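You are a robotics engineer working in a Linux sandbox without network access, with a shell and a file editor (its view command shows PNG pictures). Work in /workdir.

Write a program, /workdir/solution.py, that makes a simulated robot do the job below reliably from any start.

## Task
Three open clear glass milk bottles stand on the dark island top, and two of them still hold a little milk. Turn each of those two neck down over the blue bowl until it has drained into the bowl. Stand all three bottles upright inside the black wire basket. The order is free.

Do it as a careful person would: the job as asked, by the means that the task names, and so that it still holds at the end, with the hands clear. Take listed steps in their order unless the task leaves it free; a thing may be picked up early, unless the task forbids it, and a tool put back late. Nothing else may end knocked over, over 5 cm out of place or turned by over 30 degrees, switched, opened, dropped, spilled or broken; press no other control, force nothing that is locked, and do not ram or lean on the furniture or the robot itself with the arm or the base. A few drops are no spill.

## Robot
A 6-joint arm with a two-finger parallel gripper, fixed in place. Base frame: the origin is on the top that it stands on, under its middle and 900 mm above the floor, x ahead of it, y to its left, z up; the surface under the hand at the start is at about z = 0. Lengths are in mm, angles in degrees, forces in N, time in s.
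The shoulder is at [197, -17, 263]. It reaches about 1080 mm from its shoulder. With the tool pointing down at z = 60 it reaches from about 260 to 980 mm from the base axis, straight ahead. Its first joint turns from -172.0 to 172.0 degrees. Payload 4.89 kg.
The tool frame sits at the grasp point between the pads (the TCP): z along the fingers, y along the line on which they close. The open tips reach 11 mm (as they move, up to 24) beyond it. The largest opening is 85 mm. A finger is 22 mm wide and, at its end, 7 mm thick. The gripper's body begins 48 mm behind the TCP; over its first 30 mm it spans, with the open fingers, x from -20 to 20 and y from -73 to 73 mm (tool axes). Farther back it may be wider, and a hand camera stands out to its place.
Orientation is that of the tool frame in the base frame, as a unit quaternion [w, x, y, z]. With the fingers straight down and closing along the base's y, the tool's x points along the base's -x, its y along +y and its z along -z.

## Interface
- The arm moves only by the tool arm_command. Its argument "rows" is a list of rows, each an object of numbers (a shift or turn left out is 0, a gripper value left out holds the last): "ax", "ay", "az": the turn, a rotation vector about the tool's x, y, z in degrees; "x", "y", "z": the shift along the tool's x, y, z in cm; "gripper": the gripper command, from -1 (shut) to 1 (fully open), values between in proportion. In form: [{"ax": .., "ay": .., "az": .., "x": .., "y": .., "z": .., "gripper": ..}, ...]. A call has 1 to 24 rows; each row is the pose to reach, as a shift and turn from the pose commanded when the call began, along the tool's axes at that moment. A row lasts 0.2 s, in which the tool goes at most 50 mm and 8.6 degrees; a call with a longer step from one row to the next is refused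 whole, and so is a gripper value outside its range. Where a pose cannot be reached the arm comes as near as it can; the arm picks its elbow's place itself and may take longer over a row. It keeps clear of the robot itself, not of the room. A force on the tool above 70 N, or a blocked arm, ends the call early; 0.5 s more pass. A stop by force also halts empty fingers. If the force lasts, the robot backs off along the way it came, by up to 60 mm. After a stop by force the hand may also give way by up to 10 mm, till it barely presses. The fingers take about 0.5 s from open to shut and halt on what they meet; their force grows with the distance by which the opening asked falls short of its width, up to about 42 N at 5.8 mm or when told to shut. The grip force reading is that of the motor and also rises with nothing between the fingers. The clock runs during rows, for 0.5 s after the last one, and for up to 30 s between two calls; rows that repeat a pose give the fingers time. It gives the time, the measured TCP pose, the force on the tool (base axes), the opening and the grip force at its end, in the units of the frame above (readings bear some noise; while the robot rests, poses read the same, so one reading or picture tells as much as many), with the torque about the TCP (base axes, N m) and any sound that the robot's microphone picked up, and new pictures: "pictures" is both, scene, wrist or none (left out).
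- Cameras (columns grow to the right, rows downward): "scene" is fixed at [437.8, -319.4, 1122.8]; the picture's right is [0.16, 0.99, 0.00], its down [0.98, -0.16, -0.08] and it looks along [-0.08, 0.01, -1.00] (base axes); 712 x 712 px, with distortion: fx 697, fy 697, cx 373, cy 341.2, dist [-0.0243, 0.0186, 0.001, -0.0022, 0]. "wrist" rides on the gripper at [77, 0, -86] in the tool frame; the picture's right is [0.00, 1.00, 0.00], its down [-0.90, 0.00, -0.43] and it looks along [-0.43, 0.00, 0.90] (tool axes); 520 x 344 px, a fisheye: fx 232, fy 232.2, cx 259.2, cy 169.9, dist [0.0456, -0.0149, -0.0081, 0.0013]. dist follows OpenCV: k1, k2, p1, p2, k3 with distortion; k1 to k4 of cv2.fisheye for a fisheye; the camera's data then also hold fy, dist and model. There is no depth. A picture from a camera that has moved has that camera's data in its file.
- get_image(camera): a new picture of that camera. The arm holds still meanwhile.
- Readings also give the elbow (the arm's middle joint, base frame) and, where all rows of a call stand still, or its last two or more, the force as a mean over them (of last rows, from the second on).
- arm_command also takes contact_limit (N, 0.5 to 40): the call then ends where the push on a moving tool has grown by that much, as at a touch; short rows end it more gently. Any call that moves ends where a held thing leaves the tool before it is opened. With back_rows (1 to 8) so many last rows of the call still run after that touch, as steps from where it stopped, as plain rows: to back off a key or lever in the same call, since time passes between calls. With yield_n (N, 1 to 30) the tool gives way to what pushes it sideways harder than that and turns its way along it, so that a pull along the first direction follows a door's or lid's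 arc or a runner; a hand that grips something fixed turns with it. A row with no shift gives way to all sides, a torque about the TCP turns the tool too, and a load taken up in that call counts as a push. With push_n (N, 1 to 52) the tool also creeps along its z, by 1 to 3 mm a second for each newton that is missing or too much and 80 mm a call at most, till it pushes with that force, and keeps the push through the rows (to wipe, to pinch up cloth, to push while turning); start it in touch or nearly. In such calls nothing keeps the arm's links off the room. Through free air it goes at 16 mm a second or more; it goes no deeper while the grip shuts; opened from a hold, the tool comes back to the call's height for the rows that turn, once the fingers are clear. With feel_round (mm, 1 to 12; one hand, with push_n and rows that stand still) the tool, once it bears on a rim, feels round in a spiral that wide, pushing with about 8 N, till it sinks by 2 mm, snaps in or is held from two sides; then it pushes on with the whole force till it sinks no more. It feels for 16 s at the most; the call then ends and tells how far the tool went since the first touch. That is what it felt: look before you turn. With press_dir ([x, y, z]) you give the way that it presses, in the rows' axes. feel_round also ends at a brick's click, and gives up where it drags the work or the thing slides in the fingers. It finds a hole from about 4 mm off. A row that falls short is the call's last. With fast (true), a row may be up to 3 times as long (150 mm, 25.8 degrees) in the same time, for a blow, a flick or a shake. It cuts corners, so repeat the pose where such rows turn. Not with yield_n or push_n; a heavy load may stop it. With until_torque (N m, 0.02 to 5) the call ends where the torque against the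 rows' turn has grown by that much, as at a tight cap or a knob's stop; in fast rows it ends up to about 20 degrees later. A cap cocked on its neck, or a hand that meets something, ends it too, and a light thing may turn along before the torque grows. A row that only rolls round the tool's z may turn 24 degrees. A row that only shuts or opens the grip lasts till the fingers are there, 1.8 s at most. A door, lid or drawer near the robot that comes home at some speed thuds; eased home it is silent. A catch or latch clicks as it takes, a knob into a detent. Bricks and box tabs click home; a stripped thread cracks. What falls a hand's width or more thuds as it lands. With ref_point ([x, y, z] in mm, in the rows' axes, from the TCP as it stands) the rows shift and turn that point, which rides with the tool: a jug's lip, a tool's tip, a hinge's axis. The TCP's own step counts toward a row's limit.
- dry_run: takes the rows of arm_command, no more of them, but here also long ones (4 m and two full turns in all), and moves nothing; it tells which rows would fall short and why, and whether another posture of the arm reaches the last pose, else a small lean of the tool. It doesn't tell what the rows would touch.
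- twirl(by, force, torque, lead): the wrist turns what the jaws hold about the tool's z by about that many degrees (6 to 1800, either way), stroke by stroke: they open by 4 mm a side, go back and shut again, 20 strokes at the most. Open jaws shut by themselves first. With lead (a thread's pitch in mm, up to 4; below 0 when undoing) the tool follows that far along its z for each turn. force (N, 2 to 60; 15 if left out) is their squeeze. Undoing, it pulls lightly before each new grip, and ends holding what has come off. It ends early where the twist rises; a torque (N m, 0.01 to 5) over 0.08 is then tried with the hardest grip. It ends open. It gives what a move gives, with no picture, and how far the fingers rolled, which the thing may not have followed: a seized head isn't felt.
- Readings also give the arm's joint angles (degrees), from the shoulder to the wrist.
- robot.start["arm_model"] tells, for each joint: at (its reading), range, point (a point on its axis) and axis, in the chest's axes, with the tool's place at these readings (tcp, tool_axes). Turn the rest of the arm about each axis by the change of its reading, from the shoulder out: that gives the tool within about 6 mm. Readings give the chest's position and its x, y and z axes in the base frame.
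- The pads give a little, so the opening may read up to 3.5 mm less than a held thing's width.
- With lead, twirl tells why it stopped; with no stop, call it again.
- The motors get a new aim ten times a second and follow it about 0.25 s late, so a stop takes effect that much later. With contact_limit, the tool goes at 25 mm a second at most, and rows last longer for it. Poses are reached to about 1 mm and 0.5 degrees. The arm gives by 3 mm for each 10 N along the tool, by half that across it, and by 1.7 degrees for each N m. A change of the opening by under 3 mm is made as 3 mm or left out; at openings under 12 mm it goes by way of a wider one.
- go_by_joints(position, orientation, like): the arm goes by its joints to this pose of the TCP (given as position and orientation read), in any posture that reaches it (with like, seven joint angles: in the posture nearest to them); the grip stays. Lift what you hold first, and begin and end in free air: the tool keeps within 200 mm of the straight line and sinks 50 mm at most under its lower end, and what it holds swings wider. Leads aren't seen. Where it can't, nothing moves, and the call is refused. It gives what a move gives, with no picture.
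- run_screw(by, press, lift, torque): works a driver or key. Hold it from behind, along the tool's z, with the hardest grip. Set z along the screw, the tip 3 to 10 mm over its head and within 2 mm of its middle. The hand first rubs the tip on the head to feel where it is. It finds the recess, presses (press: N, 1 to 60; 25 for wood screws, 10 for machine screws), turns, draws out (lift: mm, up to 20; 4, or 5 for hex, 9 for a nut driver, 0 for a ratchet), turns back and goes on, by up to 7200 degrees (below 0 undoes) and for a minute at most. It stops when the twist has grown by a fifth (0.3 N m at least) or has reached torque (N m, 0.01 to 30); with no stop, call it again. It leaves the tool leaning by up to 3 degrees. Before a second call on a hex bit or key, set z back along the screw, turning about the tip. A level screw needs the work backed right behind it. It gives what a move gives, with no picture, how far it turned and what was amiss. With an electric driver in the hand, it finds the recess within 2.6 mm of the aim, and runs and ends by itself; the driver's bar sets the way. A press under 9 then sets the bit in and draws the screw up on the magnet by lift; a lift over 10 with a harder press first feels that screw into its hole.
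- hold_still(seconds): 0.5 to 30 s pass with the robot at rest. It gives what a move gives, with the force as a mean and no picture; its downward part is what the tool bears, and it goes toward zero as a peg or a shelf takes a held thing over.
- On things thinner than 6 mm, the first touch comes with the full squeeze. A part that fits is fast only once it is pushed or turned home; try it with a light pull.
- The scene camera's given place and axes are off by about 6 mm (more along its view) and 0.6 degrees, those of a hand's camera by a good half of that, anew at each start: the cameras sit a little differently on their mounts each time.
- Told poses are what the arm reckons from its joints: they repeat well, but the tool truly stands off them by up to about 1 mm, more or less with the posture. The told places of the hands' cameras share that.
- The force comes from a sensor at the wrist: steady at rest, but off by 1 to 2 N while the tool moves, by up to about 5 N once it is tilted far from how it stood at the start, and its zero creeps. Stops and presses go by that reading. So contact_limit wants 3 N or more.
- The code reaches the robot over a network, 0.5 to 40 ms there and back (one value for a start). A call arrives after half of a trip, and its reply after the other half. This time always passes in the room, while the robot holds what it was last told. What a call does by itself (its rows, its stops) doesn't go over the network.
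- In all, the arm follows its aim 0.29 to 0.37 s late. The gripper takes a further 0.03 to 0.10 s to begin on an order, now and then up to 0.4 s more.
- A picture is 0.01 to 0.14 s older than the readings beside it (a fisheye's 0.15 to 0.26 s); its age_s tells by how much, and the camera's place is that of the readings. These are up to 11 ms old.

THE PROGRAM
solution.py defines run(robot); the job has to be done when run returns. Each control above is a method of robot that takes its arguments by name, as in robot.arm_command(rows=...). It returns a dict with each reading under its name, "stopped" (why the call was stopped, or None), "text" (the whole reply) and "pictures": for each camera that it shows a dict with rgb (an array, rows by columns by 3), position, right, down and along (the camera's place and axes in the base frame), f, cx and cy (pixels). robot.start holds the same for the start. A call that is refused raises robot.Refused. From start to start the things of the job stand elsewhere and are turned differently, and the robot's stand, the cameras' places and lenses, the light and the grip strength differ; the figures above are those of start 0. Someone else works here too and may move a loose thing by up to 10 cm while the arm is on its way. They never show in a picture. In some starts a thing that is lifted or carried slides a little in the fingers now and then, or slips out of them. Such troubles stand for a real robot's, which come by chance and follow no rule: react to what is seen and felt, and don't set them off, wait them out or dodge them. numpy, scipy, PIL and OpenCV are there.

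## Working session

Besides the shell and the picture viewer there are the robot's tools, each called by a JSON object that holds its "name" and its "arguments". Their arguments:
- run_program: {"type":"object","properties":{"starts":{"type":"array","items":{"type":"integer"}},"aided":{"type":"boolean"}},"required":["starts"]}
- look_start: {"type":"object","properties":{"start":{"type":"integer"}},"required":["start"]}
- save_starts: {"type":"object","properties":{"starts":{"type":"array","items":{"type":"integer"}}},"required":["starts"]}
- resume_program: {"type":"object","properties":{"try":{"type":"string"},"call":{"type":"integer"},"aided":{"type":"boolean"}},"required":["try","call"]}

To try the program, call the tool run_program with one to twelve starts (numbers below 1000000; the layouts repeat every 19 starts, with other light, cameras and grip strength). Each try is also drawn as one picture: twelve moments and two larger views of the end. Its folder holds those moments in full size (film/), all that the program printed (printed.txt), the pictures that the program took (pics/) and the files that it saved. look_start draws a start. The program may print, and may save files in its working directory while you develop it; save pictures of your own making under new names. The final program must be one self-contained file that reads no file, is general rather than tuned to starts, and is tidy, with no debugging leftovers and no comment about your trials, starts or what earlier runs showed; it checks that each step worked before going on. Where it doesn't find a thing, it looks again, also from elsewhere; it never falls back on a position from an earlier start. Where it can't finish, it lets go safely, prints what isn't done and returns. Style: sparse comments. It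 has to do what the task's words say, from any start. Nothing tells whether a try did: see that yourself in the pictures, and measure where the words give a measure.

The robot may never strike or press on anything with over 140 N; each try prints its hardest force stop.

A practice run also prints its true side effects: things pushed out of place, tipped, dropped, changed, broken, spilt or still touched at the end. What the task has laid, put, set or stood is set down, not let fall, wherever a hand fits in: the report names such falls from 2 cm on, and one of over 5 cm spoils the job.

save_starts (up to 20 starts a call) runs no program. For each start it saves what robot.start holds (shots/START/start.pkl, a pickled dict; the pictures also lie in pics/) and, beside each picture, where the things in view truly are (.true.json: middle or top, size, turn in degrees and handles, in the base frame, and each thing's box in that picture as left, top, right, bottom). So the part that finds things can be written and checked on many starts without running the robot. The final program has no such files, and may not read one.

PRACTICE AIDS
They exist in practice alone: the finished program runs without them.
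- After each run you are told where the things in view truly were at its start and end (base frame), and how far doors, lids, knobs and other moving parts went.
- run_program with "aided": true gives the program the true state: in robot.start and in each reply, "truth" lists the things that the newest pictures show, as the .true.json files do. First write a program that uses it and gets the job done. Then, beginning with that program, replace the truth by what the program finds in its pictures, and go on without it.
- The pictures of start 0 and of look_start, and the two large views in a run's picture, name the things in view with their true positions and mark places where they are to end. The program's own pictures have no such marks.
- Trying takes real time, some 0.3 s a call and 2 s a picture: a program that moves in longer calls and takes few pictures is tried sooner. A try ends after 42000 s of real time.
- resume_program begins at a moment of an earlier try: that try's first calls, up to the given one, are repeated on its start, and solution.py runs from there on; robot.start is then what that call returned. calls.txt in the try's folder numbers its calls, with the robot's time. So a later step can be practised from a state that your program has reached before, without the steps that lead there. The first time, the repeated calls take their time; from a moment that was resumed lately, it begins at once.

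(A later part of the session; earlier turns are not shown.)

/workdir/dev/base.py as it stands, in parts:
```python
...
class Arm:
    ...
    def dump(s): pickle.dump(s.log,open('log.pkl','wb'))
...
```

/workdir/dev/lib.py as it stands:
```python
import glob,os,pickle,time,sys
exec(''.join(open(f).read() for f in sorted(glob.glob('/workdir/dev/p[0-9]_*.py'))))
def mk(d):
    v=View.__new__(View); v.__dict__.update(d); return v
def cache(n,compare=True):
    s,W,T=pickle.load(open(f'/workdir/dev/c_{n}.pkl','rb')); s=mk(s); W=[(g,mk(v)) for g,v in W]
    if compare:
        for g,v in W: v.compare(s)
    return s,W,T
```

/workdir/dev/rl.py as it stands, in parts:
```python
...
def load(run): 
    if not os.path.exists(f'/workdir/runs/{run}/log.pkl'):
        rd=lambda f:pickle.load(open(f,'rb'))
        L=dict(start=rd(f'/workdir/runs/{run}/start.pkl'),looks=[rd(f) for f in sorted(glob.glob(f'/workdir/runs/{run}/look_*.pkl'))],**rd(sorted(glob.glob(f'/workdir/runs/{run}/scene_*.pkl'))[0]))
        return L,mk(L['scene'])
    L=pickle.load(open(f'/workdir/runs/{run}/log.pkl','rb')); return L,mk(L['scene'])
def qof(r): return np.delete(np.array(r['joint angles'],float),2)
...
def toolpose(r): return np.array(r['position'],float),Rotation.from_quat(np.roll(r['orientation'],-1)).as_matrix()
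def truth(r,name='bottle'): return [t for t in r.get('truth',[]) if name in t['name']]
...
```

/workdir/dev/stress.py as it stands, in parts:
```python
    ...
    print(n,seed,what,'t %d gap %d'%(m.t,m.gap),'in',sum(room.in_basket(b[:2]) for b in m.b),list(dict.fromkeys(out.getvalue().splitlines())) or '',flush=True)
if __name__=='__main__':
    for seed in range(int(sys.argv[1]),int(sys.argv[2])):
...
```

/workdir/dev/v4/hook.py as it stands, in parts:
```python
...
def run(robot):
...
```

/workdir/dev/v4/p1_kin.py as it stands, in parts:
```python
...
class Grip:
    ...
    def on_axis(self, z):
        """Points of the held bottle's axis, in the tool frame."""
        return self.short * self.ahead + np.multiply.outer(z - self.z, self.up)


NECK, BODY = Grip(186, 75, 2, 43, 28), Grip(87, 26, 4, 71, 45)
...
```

{"name": "run_program", "arguments": {"starts": [50,51,52,53,54,55,56,40]}}

```text
start 50: the program ran to its end; ended at 493 s after 161 calls; force stops 0; side effects: none; picture: runs/017_start50/film.png
truly, at the start (base frame, mm): capped milk bottle middle [363.0, -219.0, 95.0], turned 175.0 degrees; soup bowl middle [390.0, 50.0, 30.0], turned -180.0 degrees; wire basket top [325.0, -610.0, 4.0], turned -180.0 degrees; capped milk bottle middle [439.0, -356.0, 95.0], turned 8.0 degrees; capped milk bottle middle [540.0, -88.0, 95.0], turned 179.0 degrees; jar lid middle [660.0, -30.0, 99.0], turned -180.0 degrees; batter bowl middle [600.0, 140.0, 46.0], turned -180.0 degrees; empty jar middle [660.0, -30.0, 52.0], turned -180.0 degrees; milk jug middle [216.0, 29.0, 60.0], turned -100.0 degrees
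truly, at the end (base frame, mm): capped milk bottle middle [258.0, -625.0, 100.0], turned 155.0 degrees; soup bowl middle [390.0, 50.0, 30.0], turned 180.0 degrees; wire basket top [325.0, -610.0, 4.0], turned -180.0 degrees; capped milk bottle middle [326.0, -573.0, 100.0], turned 67.0 degrees; capped milk bottle middle [390.0, -627.0, 100.0], turned 127.0 degrees; preserve jar middle [540.0, -450.0, 46.0], turned -110.0 degrees; wire basket middle [325.0, -610.0, 52.0], turned -180.0 degrees; breakfast cup middle [643.0, -424.0, 33.0], turned -165.0 degrees; dish cloth middle [248.0, -372.0, 1.0], its own corners [[350.0, -260.0, 3.0], [142.0, -269.0, 1.0], [150.0, -478.0, 1.0], [358.0, -469.0, 2.0]], 100% lying open; breakfast cup middle [634.0, -294.0, 33.0], turned 160.0 degrees; pepper mill top middle [381.0, -850.0, 118.0], turned to -0.0 degrees (shut 0.0, open 360.0); teaspoon middle [566.0, -750.0, 3.0], turned -160.0 degrees; spoon stand middle [511.0, -840.0, 135.0], turned -180.0 degrees
truly, parts that move: pepper mill top turns from 0 (shut) to 360 (open) degrees: -0 at the start, -0 to -0 on the way, -0 at the end

start 51: the program ran to its end; ended at 567 s after 198 calls; force stops 0; side effects: none; picture: runs/017_start51/film.png
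truly, at the start (base frame, mm): capped milk bottle middle [307.0, -210.0, 95.0], turned 3.0 degrees; soup bowl middle [367.0, 50.0, 30.0], turned -175.0 degrees; wire basket top [325.0, -610.0, 4.0], turned -180.0 degrees; capped milk bottle middle [501.0, -314.0, 95.0], turned -99.0 degrees; capped milk bottle middle [530.0, -130.0, 95.0], turned -180.0 degrees; dish cloth middle [248.0, -372.0, 1.0], its own corners [[350.0, -260.0, 3.0], [142.0, -269.0, 1.0], [150.0, -478.0, 1.0], [358.0, -469.0, 2.0]], 100% lying open; wire basket middle [325.0, -610.0, 52.0], turned -180.0 degrees; preserve jar middle [540.0, -450.0, 46.0], turned -110.0 degrees
truly, at the end (base frame, mm): capped milk bottle middle [261.0, -627.0, 100.0], turned -17.0 degrees; soup bowl middle [367.0, 50.0, 30.0], turned -175.0 degrees; wire basket top [325.0, -610.0, 4.0], turned -180.0 degrees; capped milk bottle middle [326.0, -571.0, 100.0], turned 8.0 degrees; capped milk bottle middle [388.0, -629.0, 100.0], turned 129.0 degrees; preserve jar middle [540.0, -450.0, 46.0], turned -110.0 degrees; wire basket middle [325.0, -610.0, 52.0], turned -180.0 degrees; breakfast cup middle [643.0, -424.0, 33.0], turned -165.0 degrees; dish cloth middle [248.0, -372.0, 1.0], its own corners [[350.0, -260.0, 3.0], [142.0, -269.0, 1.0], [150.0, -478.0, 1.0], [358.0, -469.0, 2.0]], 100% lying open; breakfast cup middle [634.0, -294.0, 33.0], turned 160.0 degrees; pepper mill top middle [381.0, -850.0, 118.0], turned to -0.0 degrees (shut 0.0, open 360.0); teaspoon middle [566.0, -750.0, 3.0], turned -160.0 degrees; spoon stand middle [511.0, -840.0, 135.0], turned -180.0 degrees
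truly, parts that move: pepper mill top turns from 0 (shut) to 360 (open) degrees: -0 at the start, -0 to -0 on the way, -0 at the end

start 52: the program ran to its end; ended at 481 s after 160 calls; force stops 0; side effects: none; picture: runs/017_start52/film.png
truly, at the start (base frame, mm): capped milk bottle middle [316.0, -98.0, 95.0], turned 2.0 degrees; soup bowl middle [396.0, 61.0, 30.0], turned 82.0 degrees; wire basket top [325.0, -560.0, 4.0], turned -180.0 degrees; capped milk bottle middle [416.0, -112.0, 95.0], turned -1.0 degrees; capped milk bottle middle [691.0, -103.0, 95.0], turned -178.0 degrees; dish cloth middle [248.0, -322.0, 1.0], its own corners [[350.0, -210.0, 3.0], [142.0, -219.0, 1.0], [150.0, -428.0, 1.0], [358.0, -419.0, 2.0]], 100% lying open; wire basket middle [325.0, -560.0, 52.0], turned -180.0 degrees
truly, at the end (base frame, mm): capped milk bottle middle [327.0, -522.0, 100.0], turned 48.0 degrees; soup bowl middle [396.0, 61.0, 30.0], turned 82.0 degrees; wire basket top [325.0, -560.0, 4.0], turned 180.0 degrees; capped milk bottle middle [260.0, -573.0, 100.0], turned -47.0 degrees; capped milk bottle middle [390.0, -574.0, 100.0], turned 123.0 degrees; preserve jar middle [540.0, -400.0, 46.0], turned -110.0 degrees; wire basket middle [325.0, -560.0, 52.0], turned 180.0 degrees; breakfast cup middle [643.0, -374.0, 33.0], turned -165.0 degrees; dish cloth middle [248.0, -322.0, 1.0], its own corners [[350.0, -210.0, 3.0], [142.0, -219.0, 1.0], [150.0, -428.0, 1.0], [358.0, -419.0, 2.0]], 100% lying open; breakfast cup middle [634.0, -244.0, 33.0], turned 160.0 degrees; pepper mill top middle [381.0, -800.0, 118.0], turned to -0.0 degrees (shut 0.0, open 360.0); teaspoon middle [566.0, -700.0, 3.0], turned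 -160.0 degrees; spoon stand middle [511.0, -790.0, 135.0], turned -180.0 degrees
truly, parts that move: pepper mill top turns from 0 (shut) to 360 (open) degrees: -0 at the start, -0 to -0 on the way, -0 at the end

start 53: the program ran to its end; ended at 636 s after 212 calls; force stops 0; side effects: none; picture: runs/017_start53/film.png
truly, at the start (base frame, mm): capped milk bottle middle [348.0, -71.0, 95.0], turned 96.0 degrees; soup bowl middle [390.0, 50.0, 30.0], turned -180.0 degrees; wire basket top [325.0, -610.0, 4.0], turned -180.0 degrees; capped milk bottle middle [489.0, -247.0, 95.0], turned -91.0 degrees; capped milk bottle middle [485.0, -70.0, 95.0], turned -2.0 degrees; dish cloth middle [248.0, -372.0, 1.0], its own corners [[350.0, -260.0, 3.0], [142.0, -269.0, 1.0], [150.0, -478.0, 1.0], [358.0, -469.0, 2.0]], 100% lying open
truly, at the end (base frame, mm): capped milk bottle middle [260.0, -626.0, 100.0], turned 54.0 degrees; soup bowl middle [390.0, 50.0, 30.0], turned 180.0 degrees; wire basket top [325.0, -610.0, 4.0], turned -180.0 degrees; capped milk bottle middle [326.0, -572.0, 100.0], turned -38.0 degrees; capped milk bottle middle [388.0, -628.0, 100.0], turned -56.0 degrees; preserve jar middle [540.0, -450.0, 46.0], turned -110.0 degrees; wire basket middle [325.0, -610.0, 52.0], turned -180.0 degrees; breakfast cup middle [643.0, -424.0, 33.0], turned -165.0 degrees; dish cloth middle [248.0, -372.0, 1.0], its own corners [[350.0, -260.0, 3.0], [142.0, -269.0, 1.0], [150.0, -478.0, 1.0], [358.0, -469.0, 2.0]], 100% lying open; breakfast cup middle [634.0, -294.0, 33.0], turned 160.0 degrees; pepper mill top middle [381.0, -850.0, 118.0], turned to -0.0 degrees (shut 0.0, open 360.0); teaspoon middle [566.0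, -750.0, 3.0], turned -160.0 degrees; spoon stand middle [511.0, -840.0, 135.0], turned -180.0 degrees
truly, parts that move: pepper mill top turns from 0 (shut) to 360 (open) degrees: -0 at the start, -0 to -0 on the way, -0 at the end
Looking afresh: a bottle is not where it was.

start 54: the program ran to its end; ended at 495 s after 162 calls; force stops 0; side effects: none; picture: runs/017_start54/film.png
truly, at the start (base frame, mm): capped milk bottle middle [441.0, -78.0, 95.0], turned 46.0 degrees; soup bowl middle [400.0, 136.0, 30.0], turned -45.0 degrees; wire basket top [802.0, -343.0, 4.0], turned -135.0 degrees; capped milk bottle middle [710.0, -57.0, 95.0], turned 136.0 degrees; capped milk bottle middle [703.0, 236.0, 95.0], turned -128.0 degrees; jar lid middle [629.0, 304.0, 99.0], turned -135.0 degrees; empty jar middle [629.0, 304.0, 52.0], turned -135.0 degrees; batter bowl middle [467.0, 382.0, 46.0], turned -135.0 degrees
truly, at the end (base frame, mm): capped milk bottle middle [764.0, -403.0, 100.0], turned -62.0 degrees; soup bowl middle [400.0, 136.0, 30.0], turned -45.0 degrees; wire basket top [802.0, -343.0, 4.0], turned -135.0 degrees; capped milk bottle middle [774.0, -318.0, 100.0], turned 45.0 degrees; capped milk bottle middle [860.0, -309.0, 100.0], turned 175.0 degrees; preserve jar middle [841.0, -78.0, 46.0], turned -65.0 degrees; wire basket middle [802.0, -343.0, 52.0], turned -135.0 degrees; dish cloth middle [580.0, -229.0, 1.0], its own corners [[573.0, -78.0, 3.0], [432.0, -231.0, 1.0], [586.0, -373.0, 1.0], [726.0, -220.0, 2.0]], 100% lying open; breakfast cup middle [897.0, 13.0, 33.0], turned -120.0 degrees; breakfast cup middle [798.0, 99.0, 33.0], turned -155.0 degrees; pepper mill top middle [1012.0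, -473.0, 118.0], turned to -0.0 degrees (shut 0.0, open 360.0)
truly, parts that move: pepper mill top turns from 0 (shut) to 360 (open) degrees: -0 at the start, -0 to -0 on the way, -0 at the end

start 55: the program ran to its end; ended at 481 s after 161 calls; force stops 0; side effects: none; picture: runs/017_start55/film.png
truly, at the start (base frame, mm): capped milk bottle middle [372.0, -165.0, 95.0], turned -86.0 degrees; soup bowl middle [390.0, 0.0, 30.0], turned 180.0 degrees; wire basket top [324.0, -660.0, 4.0], turned 180.0 degrees; capped milk bottle middle [472.0, -322.0, 95.0], turned 0.0 degrees; capped milk bottle middle [627.0, -175.0, 95.0], turned 6.0 degrees; jar lid middle [660.0, -80.0, 99.0], turned 180.0 degrees; milk jug middle [216.0, -22.0, 60.0], turned -100.0 degrees; empty jar middle [660.0, -80.0, 52.0], turned 180.0 degrees; breakfast cup middle [634.0, -344.0, 33.0], turned 160.0 degrees
truly, at the end (base frame, mm): capped milk bottle middle [259.0, -674.0, 100.0], turned -124.0 degrees; soup bowl middle [390.0, 0.0, 30.0], turned 180.0 degrees; wire basket top [324.0, -660.0, 4.0], turned 180.0 degrees; capped milk bottle middle [325.0, -622.0, 100.0], turned 76.0 degrees; capped milk bottle middle [390.0, -668.0, 100.0], turned -81.0 degrees; preserve jar middle [540.0, -500.0, 46.0], turned -110.0 degrees; wire basket middle [324.0, -660.0, 52.0], turned 180.0 degrees; dish cloth middle [248.0, -423.0, 1.0], its own corners [[349.0, -310.0, 3.0], [142.0, -319.0, 1.0], [150.0, -528.0, 1.0], [357.0, -519.0, 2.0]], 100% lying open; breakfast cup middle [643.0, -475.0, 33.0], turned -165.0 degrees; breakfast cup middle [634.0, -344.0, 33.0], turned 160.0 degrees; pepper mill top middle [380.0, -900.0, 118.0], turned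 to -0.0 degrees (shut 0.0, open 360.0)
truly, parts that move: pepper mill top turns from 0 (shut) to 360 (open) degrees: -0 at the start, -0 to -0 on the way, -0 at the end

start 56: the program ran to its end; ended at 525 s after 179 calls; force stops 0; side effects: none; picture: runs/017_start56/film.png
truly, at the start (base frame, mm): capped milk bottle middle [380.0, -154.0, 95.0], turned 51.0 degrees; soup bowl middle [394.0, 156.0, 30.0], turned 157.0 degrees; wire basket top [715.0, -445.0, 4.0], turned -140.0 degrees; capped milk bottle middle [677.0, -11.0, 95.0], turned -143.0 degrees; capped milk bottle middle [609.0, 161.0, 95.0], turned 134.0 degrees; jar lid middle [629.0, 304.0, 99.0], turned -135.0 degrees; empty jar middle [629.0, 304.0, 52.0], turned -135.0 degrees; breakfast cup middle [798.0, 99.0, 33.0], turned -155.0 degrees
truly, at the end (base frame, mm): capped milk bottle middle [754.0, -397.0, 100.0], turned -29.0 degrees; soup bowl middle [394.0, 156.0, 30.0], turned 157.0 degrees; wire basket top [715.0, -445.0, 4.0], turned -140.0 degrees; capped milk bottle middle [653.0, -468.0, 100.0], turned 80.0 degrees; capped milk bottle middle [742.0, -477.0, 100.0], turned -12.0 degrees; dish cloth middle [580.0, -229.0, 1.0], its own corners [[573.0, -78.0, 3.0], [432.0, -231.0, 1.0], [586.0, -373.0, 1.0], [726.0, -220.0, 2.0]], 100% lying open; wire basket middle [715.0, -445.0, 52.0], turned -140.0 degrees; preserve jar middle [841.0, -78.0, 46.0], turned -65.0 degrees; salt jar lid middle [948.0, -551.0, 99.0], turned -160.0 degrees; pepper mill top middle [1012.0, -473.0, 118.0], turned to -0.0 degrees (shut 0.0, open 360.0)
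truly, parts that move: pepper mill top turns from 0 (shut) to 360 (open) degrees: -0 at the start, -0 to -0 on the way, -0 at the end

start 40: the program ran to its end; ended at 517 s after 167 calls; force stops 0; side effects: none; picture: runs/017_start40/film.png
truly, at the start (base frame, mm): capped milk bottle middle [381.0, -118.0, 95.0], turned -177.0 degrees; soup bowl middle [397.0, 15.0, 30.0], turned -85.0 degrees; wire basket top [337.0, -646.0, 4.0], turned -179.0 degrees; capped milk bottle middle [409.0, -353.0, 95.0], turned -3.0 degrees; capped milk bottle middle [569.0, -180.0, 95.0], turned -174.0 degrees; jar lid middle [660.0, -30.0, 99.0], turned -180.0 degrees; empty jar middle [660.0, -30.0, 52.0], turned -180.0 degrees; breakfast cup middle [634.0, -294.0, 33.0], turned 160.0 degrees; batter bowl middle [600.0, 140.0, 46.0], turned -180.0 degrees; milk jug middle [216.0, 29.0, 60.0], turned -100.0 degrees; preserve jar middle [540.0, -450.0, 46.0], turned -110.0 degrees
truly, at the end (base frame, mm): capped milk bottle middle [277.0, -662.0, 100.0], turned 150.0 degrees; soup bowl middle [397.0, 15.0, 30.0], turned -85.0 degrees; capped milk bottle middle [338.0, -609.0, 100.0], turned 64.0 degrees; capped milk bottle middle [400.0, -662.0, 100.0], turned 102.0 degrees; preserve jar middle [540.0, -450.0, 46.0], turned -110.0 degrees; wire basket middle [337.0, -646.0, 52.0], turned -179.0 degrees; breakfast cup middle [643.0, -424.0, 33.0], turned -165.0 degrees; dish cloth middle [248.0, -372.0, 1.0], its own corners [[350.0, -260.0, 3.0], [142.0, -269.0, 1.0], [150.0, -478.0, 1.0], [358.0, -469.0, 2.0]], 100% lying open; pepper mill top middle [381.0, -850.0, 118.0], turned to -0.0 degrees (shut 0.0, open 360.0); breakfast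 cup middle [634.0, -294.0, 33.0], turned 160.0 degrees; spoon stand middle [511.0, -840.0, 135.0], turned -180.0 degrees; teaspoon middle [566.0, -750.0, 3.0], turned -160.0 degrees; salt jar lid middle [281.0, -860.0, 99.0], turned 155.0 degrees; pepper mill middle [381.0, -850.0, 50.0], turned -180.0 degrees; salt shaker lid middle [331.0, -895.0, 130.0], turned -180.0 degrees
truly, parts that move: pepper mill top turns from 0 (shut) to 360 (open) degrees: -0 at the start, -0 to -0 on the way, -0 at the end
```

```bash
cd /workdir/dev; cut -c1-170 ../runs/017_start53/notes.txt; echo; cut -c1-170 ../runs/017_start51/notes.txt
```

```text
-1 0 > survey
11 71 bowl found [391.   49.5] 0.799
11 71 basket found [ 326.5 -611.     0. ] 0.111
11 71 found 12 [(0.32, array([ 490. , -247.5]), 'M'), (0.31, array([348.5, -70.5]), 'M'), (0.23, array([486. , -69.5]), ''), (0.11, array([324. , 239.5]), ''), (0.11, arr
11 71 > pick [486.  -69.5] False N
12 93 hover shift [ 1.5 -1.5] 0.474 False None
13 100 grasp shift [-8.5  8. ] 0.152 False None
13 108 hangs True 4.9 43.2 43.2 22.9 [0.1, -0.2, -2.4]
14 113 > stand_in_basket
15 119 basket 0.115 0.774
16 129 basket 0.167 0.569
16 142 touch set_down 5.3 43.2 [-0.3, -0.1, -2.3] stopped in row 13
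16 147 > pick [348.5 -70.5] True B
17 163 hover shift [ 0.5 -1. ] 0.8 True None
18 174 grasp shift [1.5 2. ] 0.716 True None
18 181 hangs True 4.5 73.1 73.1 23.2 [-1.2, -0.2, -5.3]
19 187 > drain
20 232 > set_aside
21 250 touch set_down 0.9 73.1 [-1.1, -0.4, -5.0] stopped in row 13
21 257 > pick [348.5 -70.5] False N
22 263 hover shift [1.5 0.5] 0.258 False None
22 263 > search [348.5 -70.5] False
25 281 found 3 [(0.11, array([347.5, -72. ]), ''), (0.1, array([ 442.5, -105. ]), ''), (0.1, array([237.5,  49. ]), 'M'), (0.08, array([229.5, -65.5]), '')]
25 281 TROUBLE search a bottle is not where it was
25 281 TROUBLE pick a bottle is not where it was
25 281 > clear_hand
25 284 > survey
37 356 bowl found [391.  49.] 0.599
37 356 basket found [ 326.  -610.5    2. ] 0.087
37 356 found 12 [(0.32, array([ 490.5, -246. ]), 'M'), (0.2, array([349. , -68.5]), ''), (0.13, array([ 390. , -627.5]), ''), (0.11, array([332.5, 182. ]), ''), (0.1, arr
37 356 > pick [349.  -68.5] False N
38 373 hover shift [ 2.5 -4.5] 0.394 False None
38 373 > search [349.  -68.5] False
41 392 found 3 [(0.15, array([348. , -72.5]), ''), (0.11, array([238.5,  49. ]), 'M'), (0.1, array([231.5, -64.5]), ''), (0.08, array([400.5,  59. ]), 'M')]
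41 393 > pick [348.  -72.5] False N
41 412 hangs True 5.4 44.1 44.1 22.4 [-0.3, -0.2, -3.4]
42 418 > stand_in_basket
43 424 basket 0.097 0.839
44 432 basket 0.145 0.569
44 444 touch set_down 4.8 44.1 [-0.5, -0.4, -2.4] stopped in row 14
44 449 > pick [ 490.5 -246. ] True B
45 459 hover shift [ 0. -2.] 0.798 True None
46 470 grasp shift [ 1. -1.] 0.711 True None
46 477 hangs True 4.5 67.9 67.9 22.9 [-1.7, -0.3, -5.7]
47 483 > drain
48 530 > set_aside
49 549 touch set_down 0.6 67.9 [-1.8, 0.2, -5.3] stopped in row 13
49 555 > pick [ 490.5 -246. ] False N
50 562 hover shift [2.5 0.5] 0.487 False None
51 568 grasp shift [ 0.  -2.5] 0.383 False None
51 576 hangs True 4.5 43.2 43.2 22.9 [-0.3, 0.0, -2.7]
52 581 > stand_in_basket
53 586 basket 0.093 0.842
54 594 basket 0.13 0.678
54 606 touch set_down 6.4 43.2 [0.1, 0.5, -1.5] stopped in row 13
54 610 > verify
57 636 basket 0.137 0.37
57 636 verify [(0.073, array([-1.5, -3. ]), False), (0.072, array([ 7.5, -4.5]), False), (0.068, array([ 3. , -1.5]), False)]
57 636 end 362 MB

-1 0 > survey
11 70 bowl found [366.5  48.5] 0.794
11 70 basket found [ 324.5 -611.     0. ] 0.115
11 70 found 12 [(0.35, array([ 501. , -314.5]), 'M'), (0.35, array([ 307. , -210.5]), 'M'), (0.22, array([ 529.5, -130. ]), ''), (0.11, array([256., 260.]), ''), (0.1, ar
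11 70 > pick [ 529.5 -130. ] False N
12 91 hover shift [ 2. -2.] 0.496 False None
13 98 grasp shift [-9.5 11.5] 0.188 False None
13 105 hangs True 5.1 43.9 43.9 41.7 [0.4, -0.1, -3.3]
14 110 > stand_in_basket
15 117 basket 0.127 0.561
16 126 basket 0.136 0.61
16 138 touch set_down 6.9 43.6 [-0.9, 0.1, -2.6] stopped in row 12
16 143 > pick [ 307.  -210.5] True B
17 159 hover shift [ 0. -1.] 0.777 True None
18 170 grasp shift [ 1.  -0.5] 0.75 True None
18 176 hangs False 10.1 69.1 69.1 41.0 [-2.0, 2.2, -1.2]
18 182 > pick [ 307.  -210.5] True B
19 196 hover shift [ 0.  -0.5] 0.784 True None
20 206 grasp shift [0.5 1. ] 0.772 True None
20 214 hangs True 4.4 68.8 68.8 41.0 [-1.3, 2.6, -1.3]
21 219 > drain
22 265 > set_aside
23 283 touch set_down 4.5 68.0 [-1.8, 2.8, -0.4] stopped in row 11
23 289 > pick [ 307. -211.] False N
24 294 hover shift [-5. 13.] 0.467 False None
25 300 grasp shift [0. 0.] 0.513 False None
25 304 hangs False 34.9 40.7 0.0 30.6 [-0.7, 0.8, 0.4]
25 309 > pick [ 302. -198.] False N
26 314 hover shift [1. 2.] 0.66 False None
27 320 grasp shift [ 0.5 -1.5] 0.405 False None
27 327 hangs True 4.8 40.3 40.3 41.2 [-0.3, 0.6, -3.3]
28 332 > stand_in_basket
29 338 basket 0.1 0.798
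30 346 basket 0.136 0.599
30 356 touch set_down 19.2 40.3 [-0.5, 0.4, -1.8] stopped in row 6:
30 360 > pick [ 501.  -314.5] True B
31 370 hover shift [-1.5 -1. ] 0.797 True None
32 380 grasp shift [-1.5 -0.5] 0.757 True None
32 388 hangs True 4.3 72.7 72.7 41.7 [-4.6, 1.0, -3.9]
33 393 > drain
34 440 > set_aside
35 460 touch set_down 2.7 68.8 [-4.1, 2.3, -2.1] stopped in row 12
35 466 > pick [ 453.  -298.5] False N
36 472 hover shift [ 1.5 -3. ] 0.428 False None
37 478 grasp shift [-0.5  2. ] 0.569 False None
37 485 hangs False 13.3 43.2 43.2 40.9 [0.3, 0.8, -3.1]
37 490 > pick [ 454.5 -301.5] False N
38 495 hover shift [-1.   2.5] 0.346 False None
39 500 grasp shift [0. 0.] 0.509 False None
39 508 hangs True 4.9 42.8 42.8 42.0 [0.0, 0.1, -3.1]
40 513 > stand_in_basket
41 518 basket 0.096 0.702
42 526 basket 0.126 0.588
42 538 touch set_down 5.1 42.8 [0.5, -0.4, -2.5] stopped in row 13
42 542 > verify
45 567 basket 0.133 0.4
45 567 verify [(0.091, array([1.5, 1.5]), False), (0.074, array([-1.5, -3. ]), False), (0.083, array([-3., -3.]), False)]
45 567 end 328 MB
```

View /workdir/runs/017_start53/film.png

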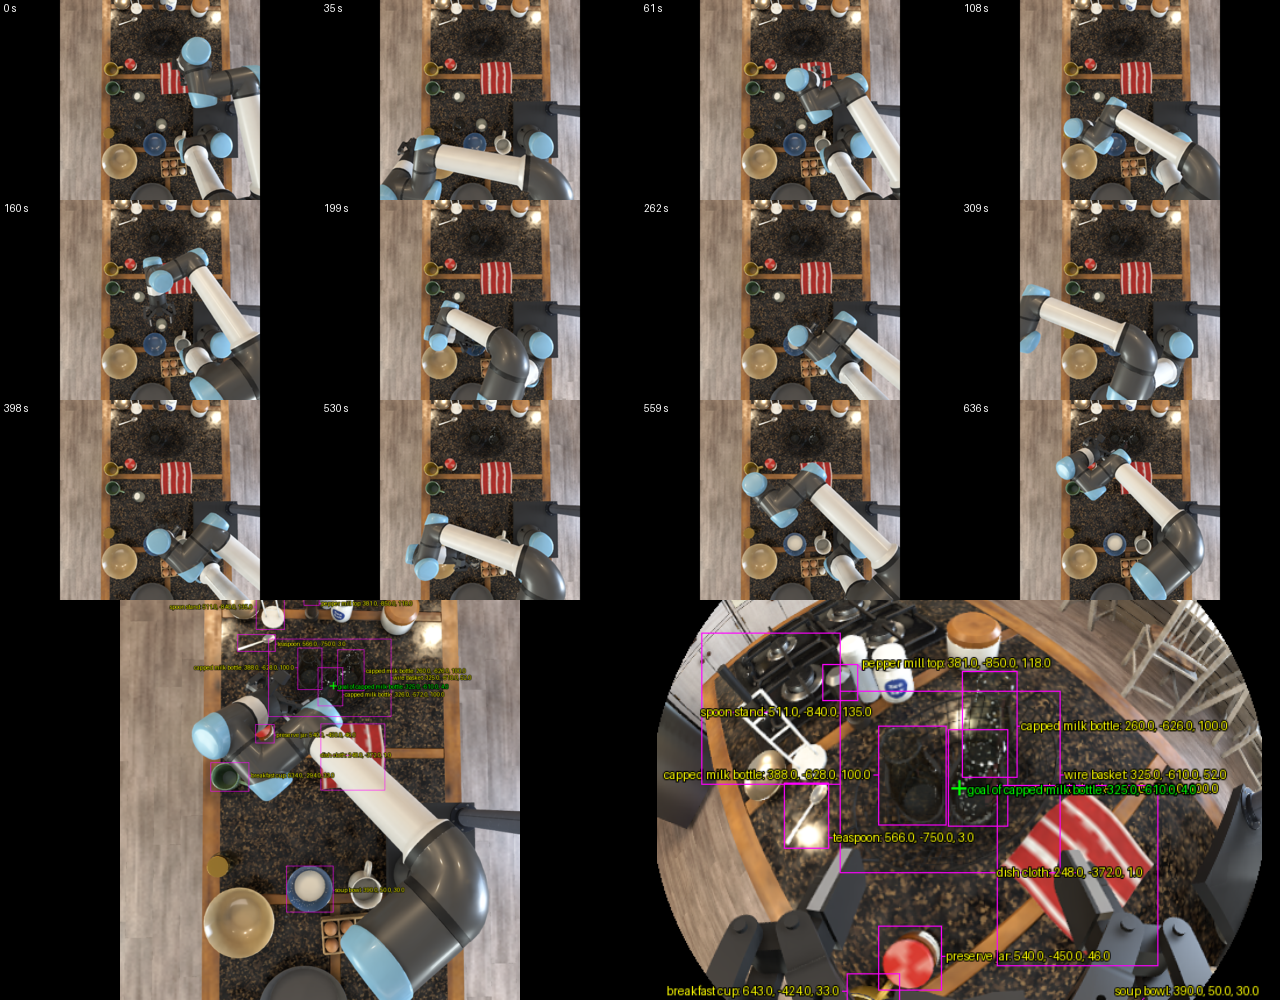

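```bash
cd /workdir/runs; for s in 50 52 54 55 56 40; do echo == $s; grep -v "> \(stand\|set_aside\|survey\|verify\|drain\)" 017_start$s/notes.txt | sed 's/stopped in.*//; s/ None$//; s/array//g' | cut -c1-150 | awk '{ $1=$1; print }' | grep -v "^[0-9]* [0-9]* basket [01]" ; done | cut -d' ' -f2- | paste -sd'|' | sed 's/|> pick/\n> pick/g; s/|[0-9]* > pick/\n pick/g; s/|\([0-9]*\) /|/g' | cut -c1-330; ls 017_start50 017_start50/film
```

```text
50|bowl found [389. 48.5] 0.833|basket found [ 324. -610.5 -1. ] 0.117|found 12 [(0.35, ([ 363., -218.]), 'M'), (0.33, ([ 438.5, -355.5]), 'M'), (0.24, ([539.5, -88.5]), ''), (0.11, ([ 641., -390.]), ''), (0.11, ([2
 pick [539.5 -88.5] False N|hover shift [ 1. -0.5] 0.696 False|grasp shift [1. 0.5] 0.59 False|hangs True 4.5 43.7 43.7 21.6 [-0.8, -0.1, -3.4]|touch set_down 5.2 43.7 [-0.8, 0.1, -3.6]
 pick [ 363. -218.] True B|hover shift [ 0. -0.5] 0.792 True|grasp shift [ 0.5 -0.5] 0.742 True|hangs True 4.9 72.8 72.8 22.2 [-1.5, -2.2, -3.5]|touch set_down 0.6 72.8 [-2.1, -2.0, -3.1]
 pick [ 363. -218.] False N|hover shift [-2.5 2. ] 0.58 False|grasp shift [-0.5 0. ] 0.766 False|hangs True 4.4 42.8 42.8 21.8 [-1.6, 0.4, -3.9]|touch set_down 5.2 42.8 [-1.3, 0.2, -2.8]
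 pick [ 438.5 -355.5] True B|hover shift [-1. -1.] 0.773 True|grasp shift [-1.5 -1.5] 0.7 True|hangs True 4.7 70.0 70.0 21.9 [-0.8, 1.1, -7.0]|touch set_down 0.3 70.0 [-0.6, 0.9, -6.3]
 pick [ 438.5 -355.5] False N|hover shift [-0.5 2. ] 0.731 False|grasp shift [0.5 0. ] 0.664 False|hangs True 4.7 43.1 43.1 21.9 [-1.2, 0.1, -3.9]|touch set_down 5.7 43.1 [-1.7, -0.6, -2.0]|verify [(0.085, ([ 1.5, -6. ]), False), (0.099, ([1.5, 3. ]), False), (0.122, ([0., 0.]), False)]|end 324 MB|52|bowl found [396. 60.] 0.759|
 pick [ 691. -103.] False N|hover shift [0.5 0. ] 0.811 False|grasp shift [-0.5 1.5] 0.822 False|hangs True 4.8 42.7 42.7 43.1 [-0.1, -1.3, -2.2]|touch set_down 4.6 42.7 [0.1, -0.1, -1.9]
 pick [ 417. -111.5] True B|hover shift [1. 0.5] 0.782 True|grasp shift [0.5 0.5] 0.741 True|hangs True 5.1 73.2 73.2 43.4 [-0.8, -6.3, 1.3]|touch set_down 0.1 73.2 [-0.6, -6.3, 1.5]
 pick [ 417. -111.5] False N|hover shift [-1. 2.] 0.435 False|grasp shift [0. 0.5] 0.596 False|hangs True 4.8 43.2 43.2 43.6 [0.4, -1.5, -2.3]|touch set_down 5.4 43.2 [0.2, 0.2, -1.6]
 pick [316.5 -97.5] True B|hover shift [ 0.5 -0.5] 0.789 True|grasp shift [ 1. -1.5] 0.648 True|hangs True 4.7 72.7 72.7 43.7 [-0.3, -3.5, 1.1]|touch set_down 0.9 72.7 [-0.2, -3.5, 1.3]
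 pick [316.5 -97.5] False N|hover shift [-0.5 1.5] 0.557 False|grasp shift [0. 0.] 0.698 False|hangs True 4.3 43.9 43.9 43.8 [0.1, -1.0, -2.2]|touch set_down 5.8 43.9 [0.2, -1.6, -1.3]|verify [(0.1, ([-3., -3.]), False), (0.089, ([ 0., -12.]), False), (0.069, ([-6., 3.]), False)]|end 331 MB|54|bowl found [401.5 134.5] 0.76|baske
 pick [703.5 236.5] False N|hover shift [-1. -2.5] 0.462 False|grasp shift [1. 1.] 0.315 False|hangs True 5.4 43.5 43.5 19.8 [-0.5, 0.4, -2.7]|touch set_down 4.8 43.5 [-0.9, 1.4, -3.0]
 pick [441.5 -78.5] True B|hover shift [ 1.5 -1. ] 0.796 True|grasp shift [0.5 0. ] 0.729 True|hangs True 5.4 72.8 72.8 20.0 [0.3, -1.0, -4.3]|touch set_down 0.4 72.8 [0.3, -0.7, -4.3]
 pick [441.5 -78.5] False N|hover shift [-3.5 2. ] 0.762 False|grasp shift [ 1. -0.5] 0.705 False|hangs True 5.1 43.5 43.5 20.2 [0.2, 0.5, -4.1]|touch set_down 5.5 43.5 [-0.6, 1.8, -2.3]
 pick [711. -57.] True B|hover shift [-0.5 -0.5] 0.796 True|grasp shift [0.5 2. ] 0.72 True|hangs True 4.5 70.4 70.4 19.9 [-0.4, -0.5, -3.1]|touch set_down 0.1 70.4 [-1.5, 0.0, -2.1]
 pick [711. -57.] False N|hover shift [-1. 3.5] 0.702 False|grasp shift [ 0.5 -0.5] 0.647 False|hangs True 5.0 43.3 43.3 19.9 [0.1, 0.3, -4.1]|touch set_down 5.2 43.3 [0.2, 1.2, -1.9]|verify [(0.105, ([-6., -6.]), False), (0.075, ([-1.5, -1.5]), False), (0.096, ([ 1.5, -1.5]), False)]|end 330 MB|55|bowl found [391. -1.] 0.771|ba
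 pick [ 627.5 -175. ] False N|hover shift [ 1.5 -2. ] 0.6 False|grasp shift [ 1.5 -1.5] 0.236 False|hangs True 5.3 43.5 43.5 37.8 [0.3, 0.4, -2.1]|touch set_down 4.7 43.5 [0.0, -0.2, -2.0]
 pick [ 372.5 -165. ] True B|hover shift [ 0.5 -2. ] 0.797 True|grasp shift [1. 0.5] 0.753 True|hangs True 4.7 73.3 73.3 38.1 [1.9, 0.3, -0.8]|touch set_down 0.2 73.3 [1.3, 0.2, -0.5]
 pick [ 372.5 -165. ] False N|hover shift [ 3. -1.] 0.656 False|grasp shift [-1. 1.] 0.353 False|hangs True 4.2 42.4 42.4 37.7 [0.3, 0.5, -2.6]|touch set_down 5.7 42.4 [0.5, 0.2, -2.1]
 pick [ 472. -323.] True B|hover shift [1. 0.5] 0.787 True|grasp shift [2. 1.] 0.739 True|hangs True 5.1 72.3 72.3 37.4 [1.5, -0.4, -1.2]|touch set_down 0.0 72.3 [1.2, -0.7, -1.5]
 pick [ 472. -323.] False N|hover shift [3.5 1. ] 0.398 False|grasp shift [-0.5 1. ] 0.413 False|hangs True 4.5 40.8 40.8 37.2 [0.1, 0.4, -2.6]|touch set_down 5.2 40.8 [0.2, 0.9, -1.5]|verify [(0.074, ([-1.5, 3. ]), False), (0.071, ([-9. , 1.5]), False), (0.108, ([-3., 3.]), False)]|end 351 MB|56|bowl found [395. 155.] 0.765|bas
 pick [610. 161.] False N|hover shift [1. 0.] 0.545 False|grasp shift [ 1.5 -0.5] 0.44 False|hangs True 4.9 43.2 43.2 27.2 [-0.1, 0.5, -3.7]|touch set_down 5.5 41.1 [1.0, 0.5, -1.4]
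 pick [ 381. -154.5] True B|hover shift [ 0. -1.5] 0.787 True|grasp shift [ 1. -1.] 0.744 True|hangs True 5.1 70.8 70.8 26.8 [-1.2, -0.3, -4.3]|touch set_down 0.9 69.9 [-1.1, -0.4, -4.2]
 pick [ 381. -154.5] False N|hover shift [-2. 3.5] 0.504 False|grasp shift [ 2.5 -2.5] 0.615 False|hangs True 4.4 41.7 41.7 26.3 [0.3, 0.1, -3.1]|touch set_down 6.2 41.7 [-0.1, -0.2, -2.6]
 pick [678.5 -11. ] True B|hover shift [-0.5 -1. ] 0.791 True|grasp shift [ 0.5 -1.5] 0.764 True|hangs False 33.4 70.5 69.3 26.9 [-2.0, -0.4, -0.6]
 pick [678.5 -11. ] True B|hover shift [ 0. -1.] 0.797 True|grasp shift [0. 0.] 0.76 True|hangs True 4.6 69.3 69.3 26.4 [-1.6, -0.7, -4.2]|touch set_down 18.4 68.1 [-1.5, -0.6, -3.2]
 pick [678.5 -12. ] False N|hover shift [-4. 13.5] 0.655 False
 pick [674.5 1.5] False N|hover shift [-1. 0.] 0.554 False|grasp shift [ 0.5 -0.5] 0.624 False|hangs True 4.9 41.7 41.7 27.0 [-0.3, 0.2, -4.1]|touch set_down 5.2 41.7 [-0.4, 0.2, -2.7]|verify [(0.123, ([-3., -3.]), False), (0.073, ([-1.5, -6. ]), False), (0.089, ([1.5, 1.5]), False)]|end 339 MB|40|bowl found [397. 13.] 0.74|bask
 pick [ 569. -180.] False N|hover shift [0.5 0. ] 0.313 False|grasp shift [ 1. -1.5] 0.384 False|hangs True 4.1 43.6 43.6 25.0 [-0.9, -1.8, -3.3]|touch set_down 5.6 43.6 [-0.8, -1.7, -1.4]
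 pick [ 380.5 -121. ] True B|hover shift [1.5 1. ] 0.793 True|grasp shift [1. 2.] 0.768 True|hangs True 4.6 70.8 70.8 25.6 [0.3, -1.8, -5.4]|touch set_down -0.1 70.8 [0.1, -2.1, -5.1]
 pick [ 380.5 -121. ] False N|hover shift [1.5 0.5] 0.47 False|grasp shift [-0.5 1. ] 0.495 False|hangs True 4.9 43.6 43.6 25.1 [-0.4, 0.1, -3.0]|touch set_down 4.9 43.6 [-0.4, -1.5, -2.3]
 pick [ 409.5 -353.5] True B|hover shift [-1. -1.] 0.756 True|grasp shift [-1.5 -1.5] 0.696 True|hangs True 4.4 70.0 70.0 24.6 [-2.0, -1.8, -3.4]|touch set_down 0.2 70.0 [-1.7, -2.3, -3.7]
 pick [ 409.5 -353.5] False N|hover shift [1. 0.5] 0.582 False|grasp shift [ 0.5 -0.5] 0.699 False|hangs True 4.8 41.2 41.2 25.0 [0.1, -2.3, -3.3]|touch set_down 5.2 41.2 [-0.1, -1.2, -2.2]|verify [(0.084, ([0., 0.]), False), (0.085, ([4.5, 3. ]), False), (0.136, ([-3., 0.]), False)]|end 337 MB
017_start50:
calls.txt
film
film.png
look_000.pkl
look_001.pkl
look_002.pkl
look_003.pkl
look_004.pkl
look_005.pkl
look_006.pkl
look_007.pkl
look_008.pkl
look_009.pkl
look_010.pkl
look_011.pkl
look_012.pkl
look_013.pkl
look_014.pkl
look_015.pkl
look_016.pkl
look_017.pkl
look_018.pkl
look_019.pkl
look_020.pkl
look_021.pkl
look_022.pkl
look_023.pkl
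look_024.pkl
look_025.pkl
look_026.pkl
look_027.pkl
look_028.pkl
look_029.pkl
look_030.pkl
look_031.pkl
look_032.pkl
look_033.pkl
look_034.pkl
look_035.pkl
look_036.pkl
look_037.pkl
look_038.pkl
look_039.pkl
notes.txt
pics
printed.txt
scene_012.pkl
solution.py
start.pkl

017_start50/film:
00_0s.png
01_24s.png
02_58s.png
03_92s.png
04_115s.png
05_157s.png
06_195s.png
07_230s.png
08_278s.png
09_359s.png
10_430s.png
11_493s.png
```

```bash
cd /workdir/dev; cat > t40.py <<'E'
from rl import *
def crop(run,i,box=(160,170,360,344),k=2.1):
    l=pickle.load(open(f'/workdir/runs/{run}/look_{i:03}.pkl','rb')); im=l['reply']['pictures']['wrist']['rgb'][box[1]:box[3],box[0]:box[2]]
    im=np.uint8(255*(im/255.)**.7); im=cv2.resize(im,None,fx=k,fy=k,interpolation=cv2.INTER_CUBIC)
    cv2.putText(im,f"{run[4:]} {i} {l['tag']}",(4,14),0,.5,(0,255,0),1); return im
if __name__=='__main__':
    rows=[np.hstack([crop(r,i,(160,120,360,344),1.9) for i in ii]) for r,ii in [('017_start51',(27,28,29,30)),('017_start51',(13,14,15,16)),('017_start53',(51,52,53,54))]]
    cv2.imwrite('a.png',np.vstack(rows)[...,::-1])
E
python t40.py
```

```text
(no output)
```

View /workdir/dev/a.png

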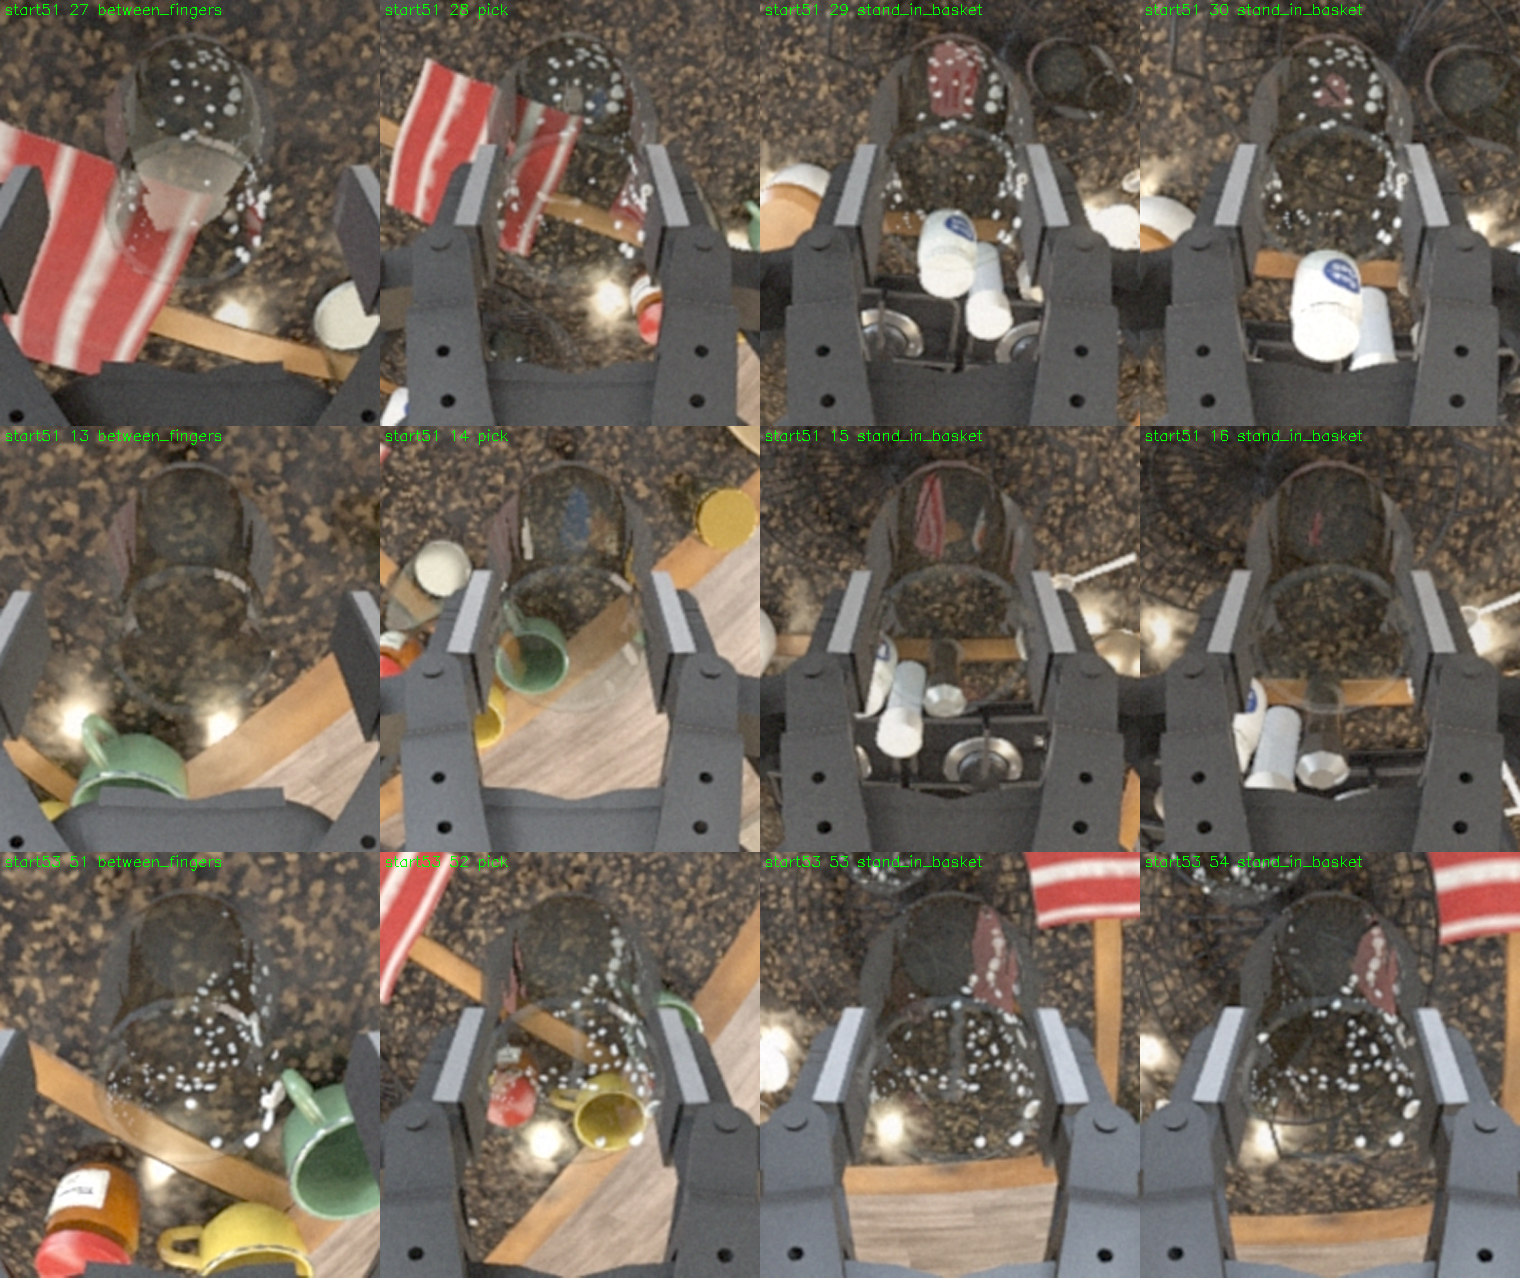

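```bash
cd /workdir/dev; cat > mkheld.py <<'E'
from rl import *
out=[]
for run in sorted(glob.glob('/workdir/runs/01[5-9]_start*'))+sorted(glob.glob('/workdir/runs/02*_start*')):
    run=os.path.basename(run)
    try: L,sc=load(run)
    except Exception as e: print(run,'no log'); continue
    grp=[]; 
    for i,l in enumerate(L['looks']+[dict(held=None)]):
        if l['held']:
            r=l['reply']; p,R=toolpose(r); ts=[t for t in truth(r) if np.linalg.norm(np.array(t['centre'])-p)<150]
            g={'neck':NECK,'body':BODY}[l['held']]
            d=None
            if ts:
                t=min(ts,key=lambda t:np.linalg.norm(np.array(t['centre'])-p)); c=(np.array(t['centre'])-p)@R-g.on_axis(np.array(95.))
                d=np.array([-c@g.up,c@g.ahead,c[1],t['tilt']])
            grp.append(dict(i=i,tag=l['tag'],pic=r['pictures']['wrist'],q=qof(r),p=p,R=R,pose=l['pose'],held=l['held'],d=d,width=r['gripper_width'],mount=L.get('mount')))
        elif grp: out.append(dict(id=f'{run[:3]}.{run[9:]}:{grp[0]["i"]}',looks=grp,held=grp[0]['held'])); grp=[]
pickle.dump(out,open('held.pkl','wb')); print(len(out))
for h in out:
    if any(l['d'] is not None and (abs(l['d'][0])>4) for l in h['looks']): print(h['id'],h['held'],[(l['tag'][:5],l['d']) for l in h['looks']])
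E
python mkheld.py 2>&1 | sed 's/array//g' | cut -c1-260; grep -h "hangs False" ../runs/016*/notes.txt; grep "touch set_down" ../runs/016*/notes.txt | awk '$5>7 || ($6>60 && $5>2)' | cut -c1-100
```

```text
015_start0 no log
015_start1 no log
015_start11 no log
015_start3 no log
015_start7 no log
015_start9 no log
119
015.2:27 neck [('pick', ([11. ,  0.9, -0.2,  1. ]))]
015.2:40 neck [('pick', ([ 0.3,  0.4, -0.2,  0. ])), ('pick', ([-0.4,  0.1,  0.6,  0. ])), ('baske', ([-0.5, -0.4,  0. ,  0. ])), ('baske', ([ 6.3, -0.2,  0.3,  0. ]))]
015.4:22 body [('pick', ([-0.2,  0.5, -0.4,  0. ])), ('pick', ([ 0.6,  0.1, -0.8,  0. ])), ('drain', ([ 0.1, -0.3, -0.2, 80. ])), ('set_a', ([6.3, 1.3, 0.2, 2. ]))]
015.6:17 neck [('pick', ([14.5,  1.4, -1. ,  0. ]))]
015.6:19 neck [('pick', ([24.6,  1.7, -1. ,  0. ]))]
015.6:21 neck [('pick', ([-0.1, -0. , -0.7,  0. ])), ('pick', ([ 0.3, -0.4, -0.5,  0. ])), ('baske', ([7.2, 0.7, 0.5, 1. ])), ('baske', ([7.7, 0.9, 0.2, 1. ]))]
015.6:26 body [('pick', ([31.5,  2.5, -0.1,  0. ]))]
015.6:28 body [('pick', ([-0.1,  0.7,  0. ,  0. ])), ('pick', ([0.2, 1.1, 0.2, 0. ])), ('drain', ([-0.2,  1. , -0.1, 80. ])), ('set_a', ([-5.5,  5.1, -0.1,  1. ]))]
015.6:33 neck [('pick', ([-0.2,  1.6,  0.2,  0. ])), ('pick', ([ 0.1,  0.8, -0.3,  0. ])), ('baske', ([6.7, 0.7, 0.3, 0. ])), ('baske', ([7.2, 1.1, 0.1, 0. ]))]
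015.8:23 body [('pick', ([27.6, -1.3,  0.2,  1. ]))]
015.8:25 body [('pick', ([10.4,  1.6,  0.2,  0. ]))]
015.8:27 body [('pick', ([26.7,  1.3, -0.3,  0. ]))]
015.8:29 body [('pick', ([-0.3, -0.4, -0.3,  0. ])), ('pick', ([ 0.2, -0.3, -0.7,  0. ])), ('drain', ([ 5.1,  0.2,  0.5, 79. ])), ('set_a', ([3.6, 2.7, 0.1, 6. ]))]
015.8:39 body [('pick', ([21.8,  0.6,  0.3,  1. ]))]
015.8:46 neck [('pick', ([0.1, 1.4, 0.8, 0. ])), ('pick', ([0.3, 1.5, 0.5, 0. ])), ('baske', ([6.4, 2.1, 0.6, 0. ])), ('baske', ([ 6. ,  2.5, -0.1,  0. ]))]
016.11:24 neck [('pick', ([ 0.2, -1.2, -0.7,  0. ])), ('baske', ([ 4. , -1.2, -0.2,  1. ])), ('baske', ([ 4. , -1.3, -0.4,  1. ]))]
016.11:29 body [('pick', ([ 1. ,  0.7, -0.3,  0. ])), ('drain', ([ 2.8, -0.8, -0.3, 80. ])), ('set_a', ([ 4.6, -0.4, -0.4,  0. ]))]
13 105 hangs False 33.9 43.5 0.0 30.8 [-0.2, 0.3, -0.1]
../runs/016_start0/notes.txt:38 479 touch set_down 7.9 68.0 [0.5, -0.3, -3.0] stopped in row 8: the 
../runs/016_start11/notes.txt:26 292 touch set_down 9.7 43.3 [1.8, -0.2, -2.9] stopped in row 11: th
../runs/016_start11/notes.txt:31 396 touch set_down 5.8 71.0 [1.8, 1.3, -5.2] stopped in row 10: the
```

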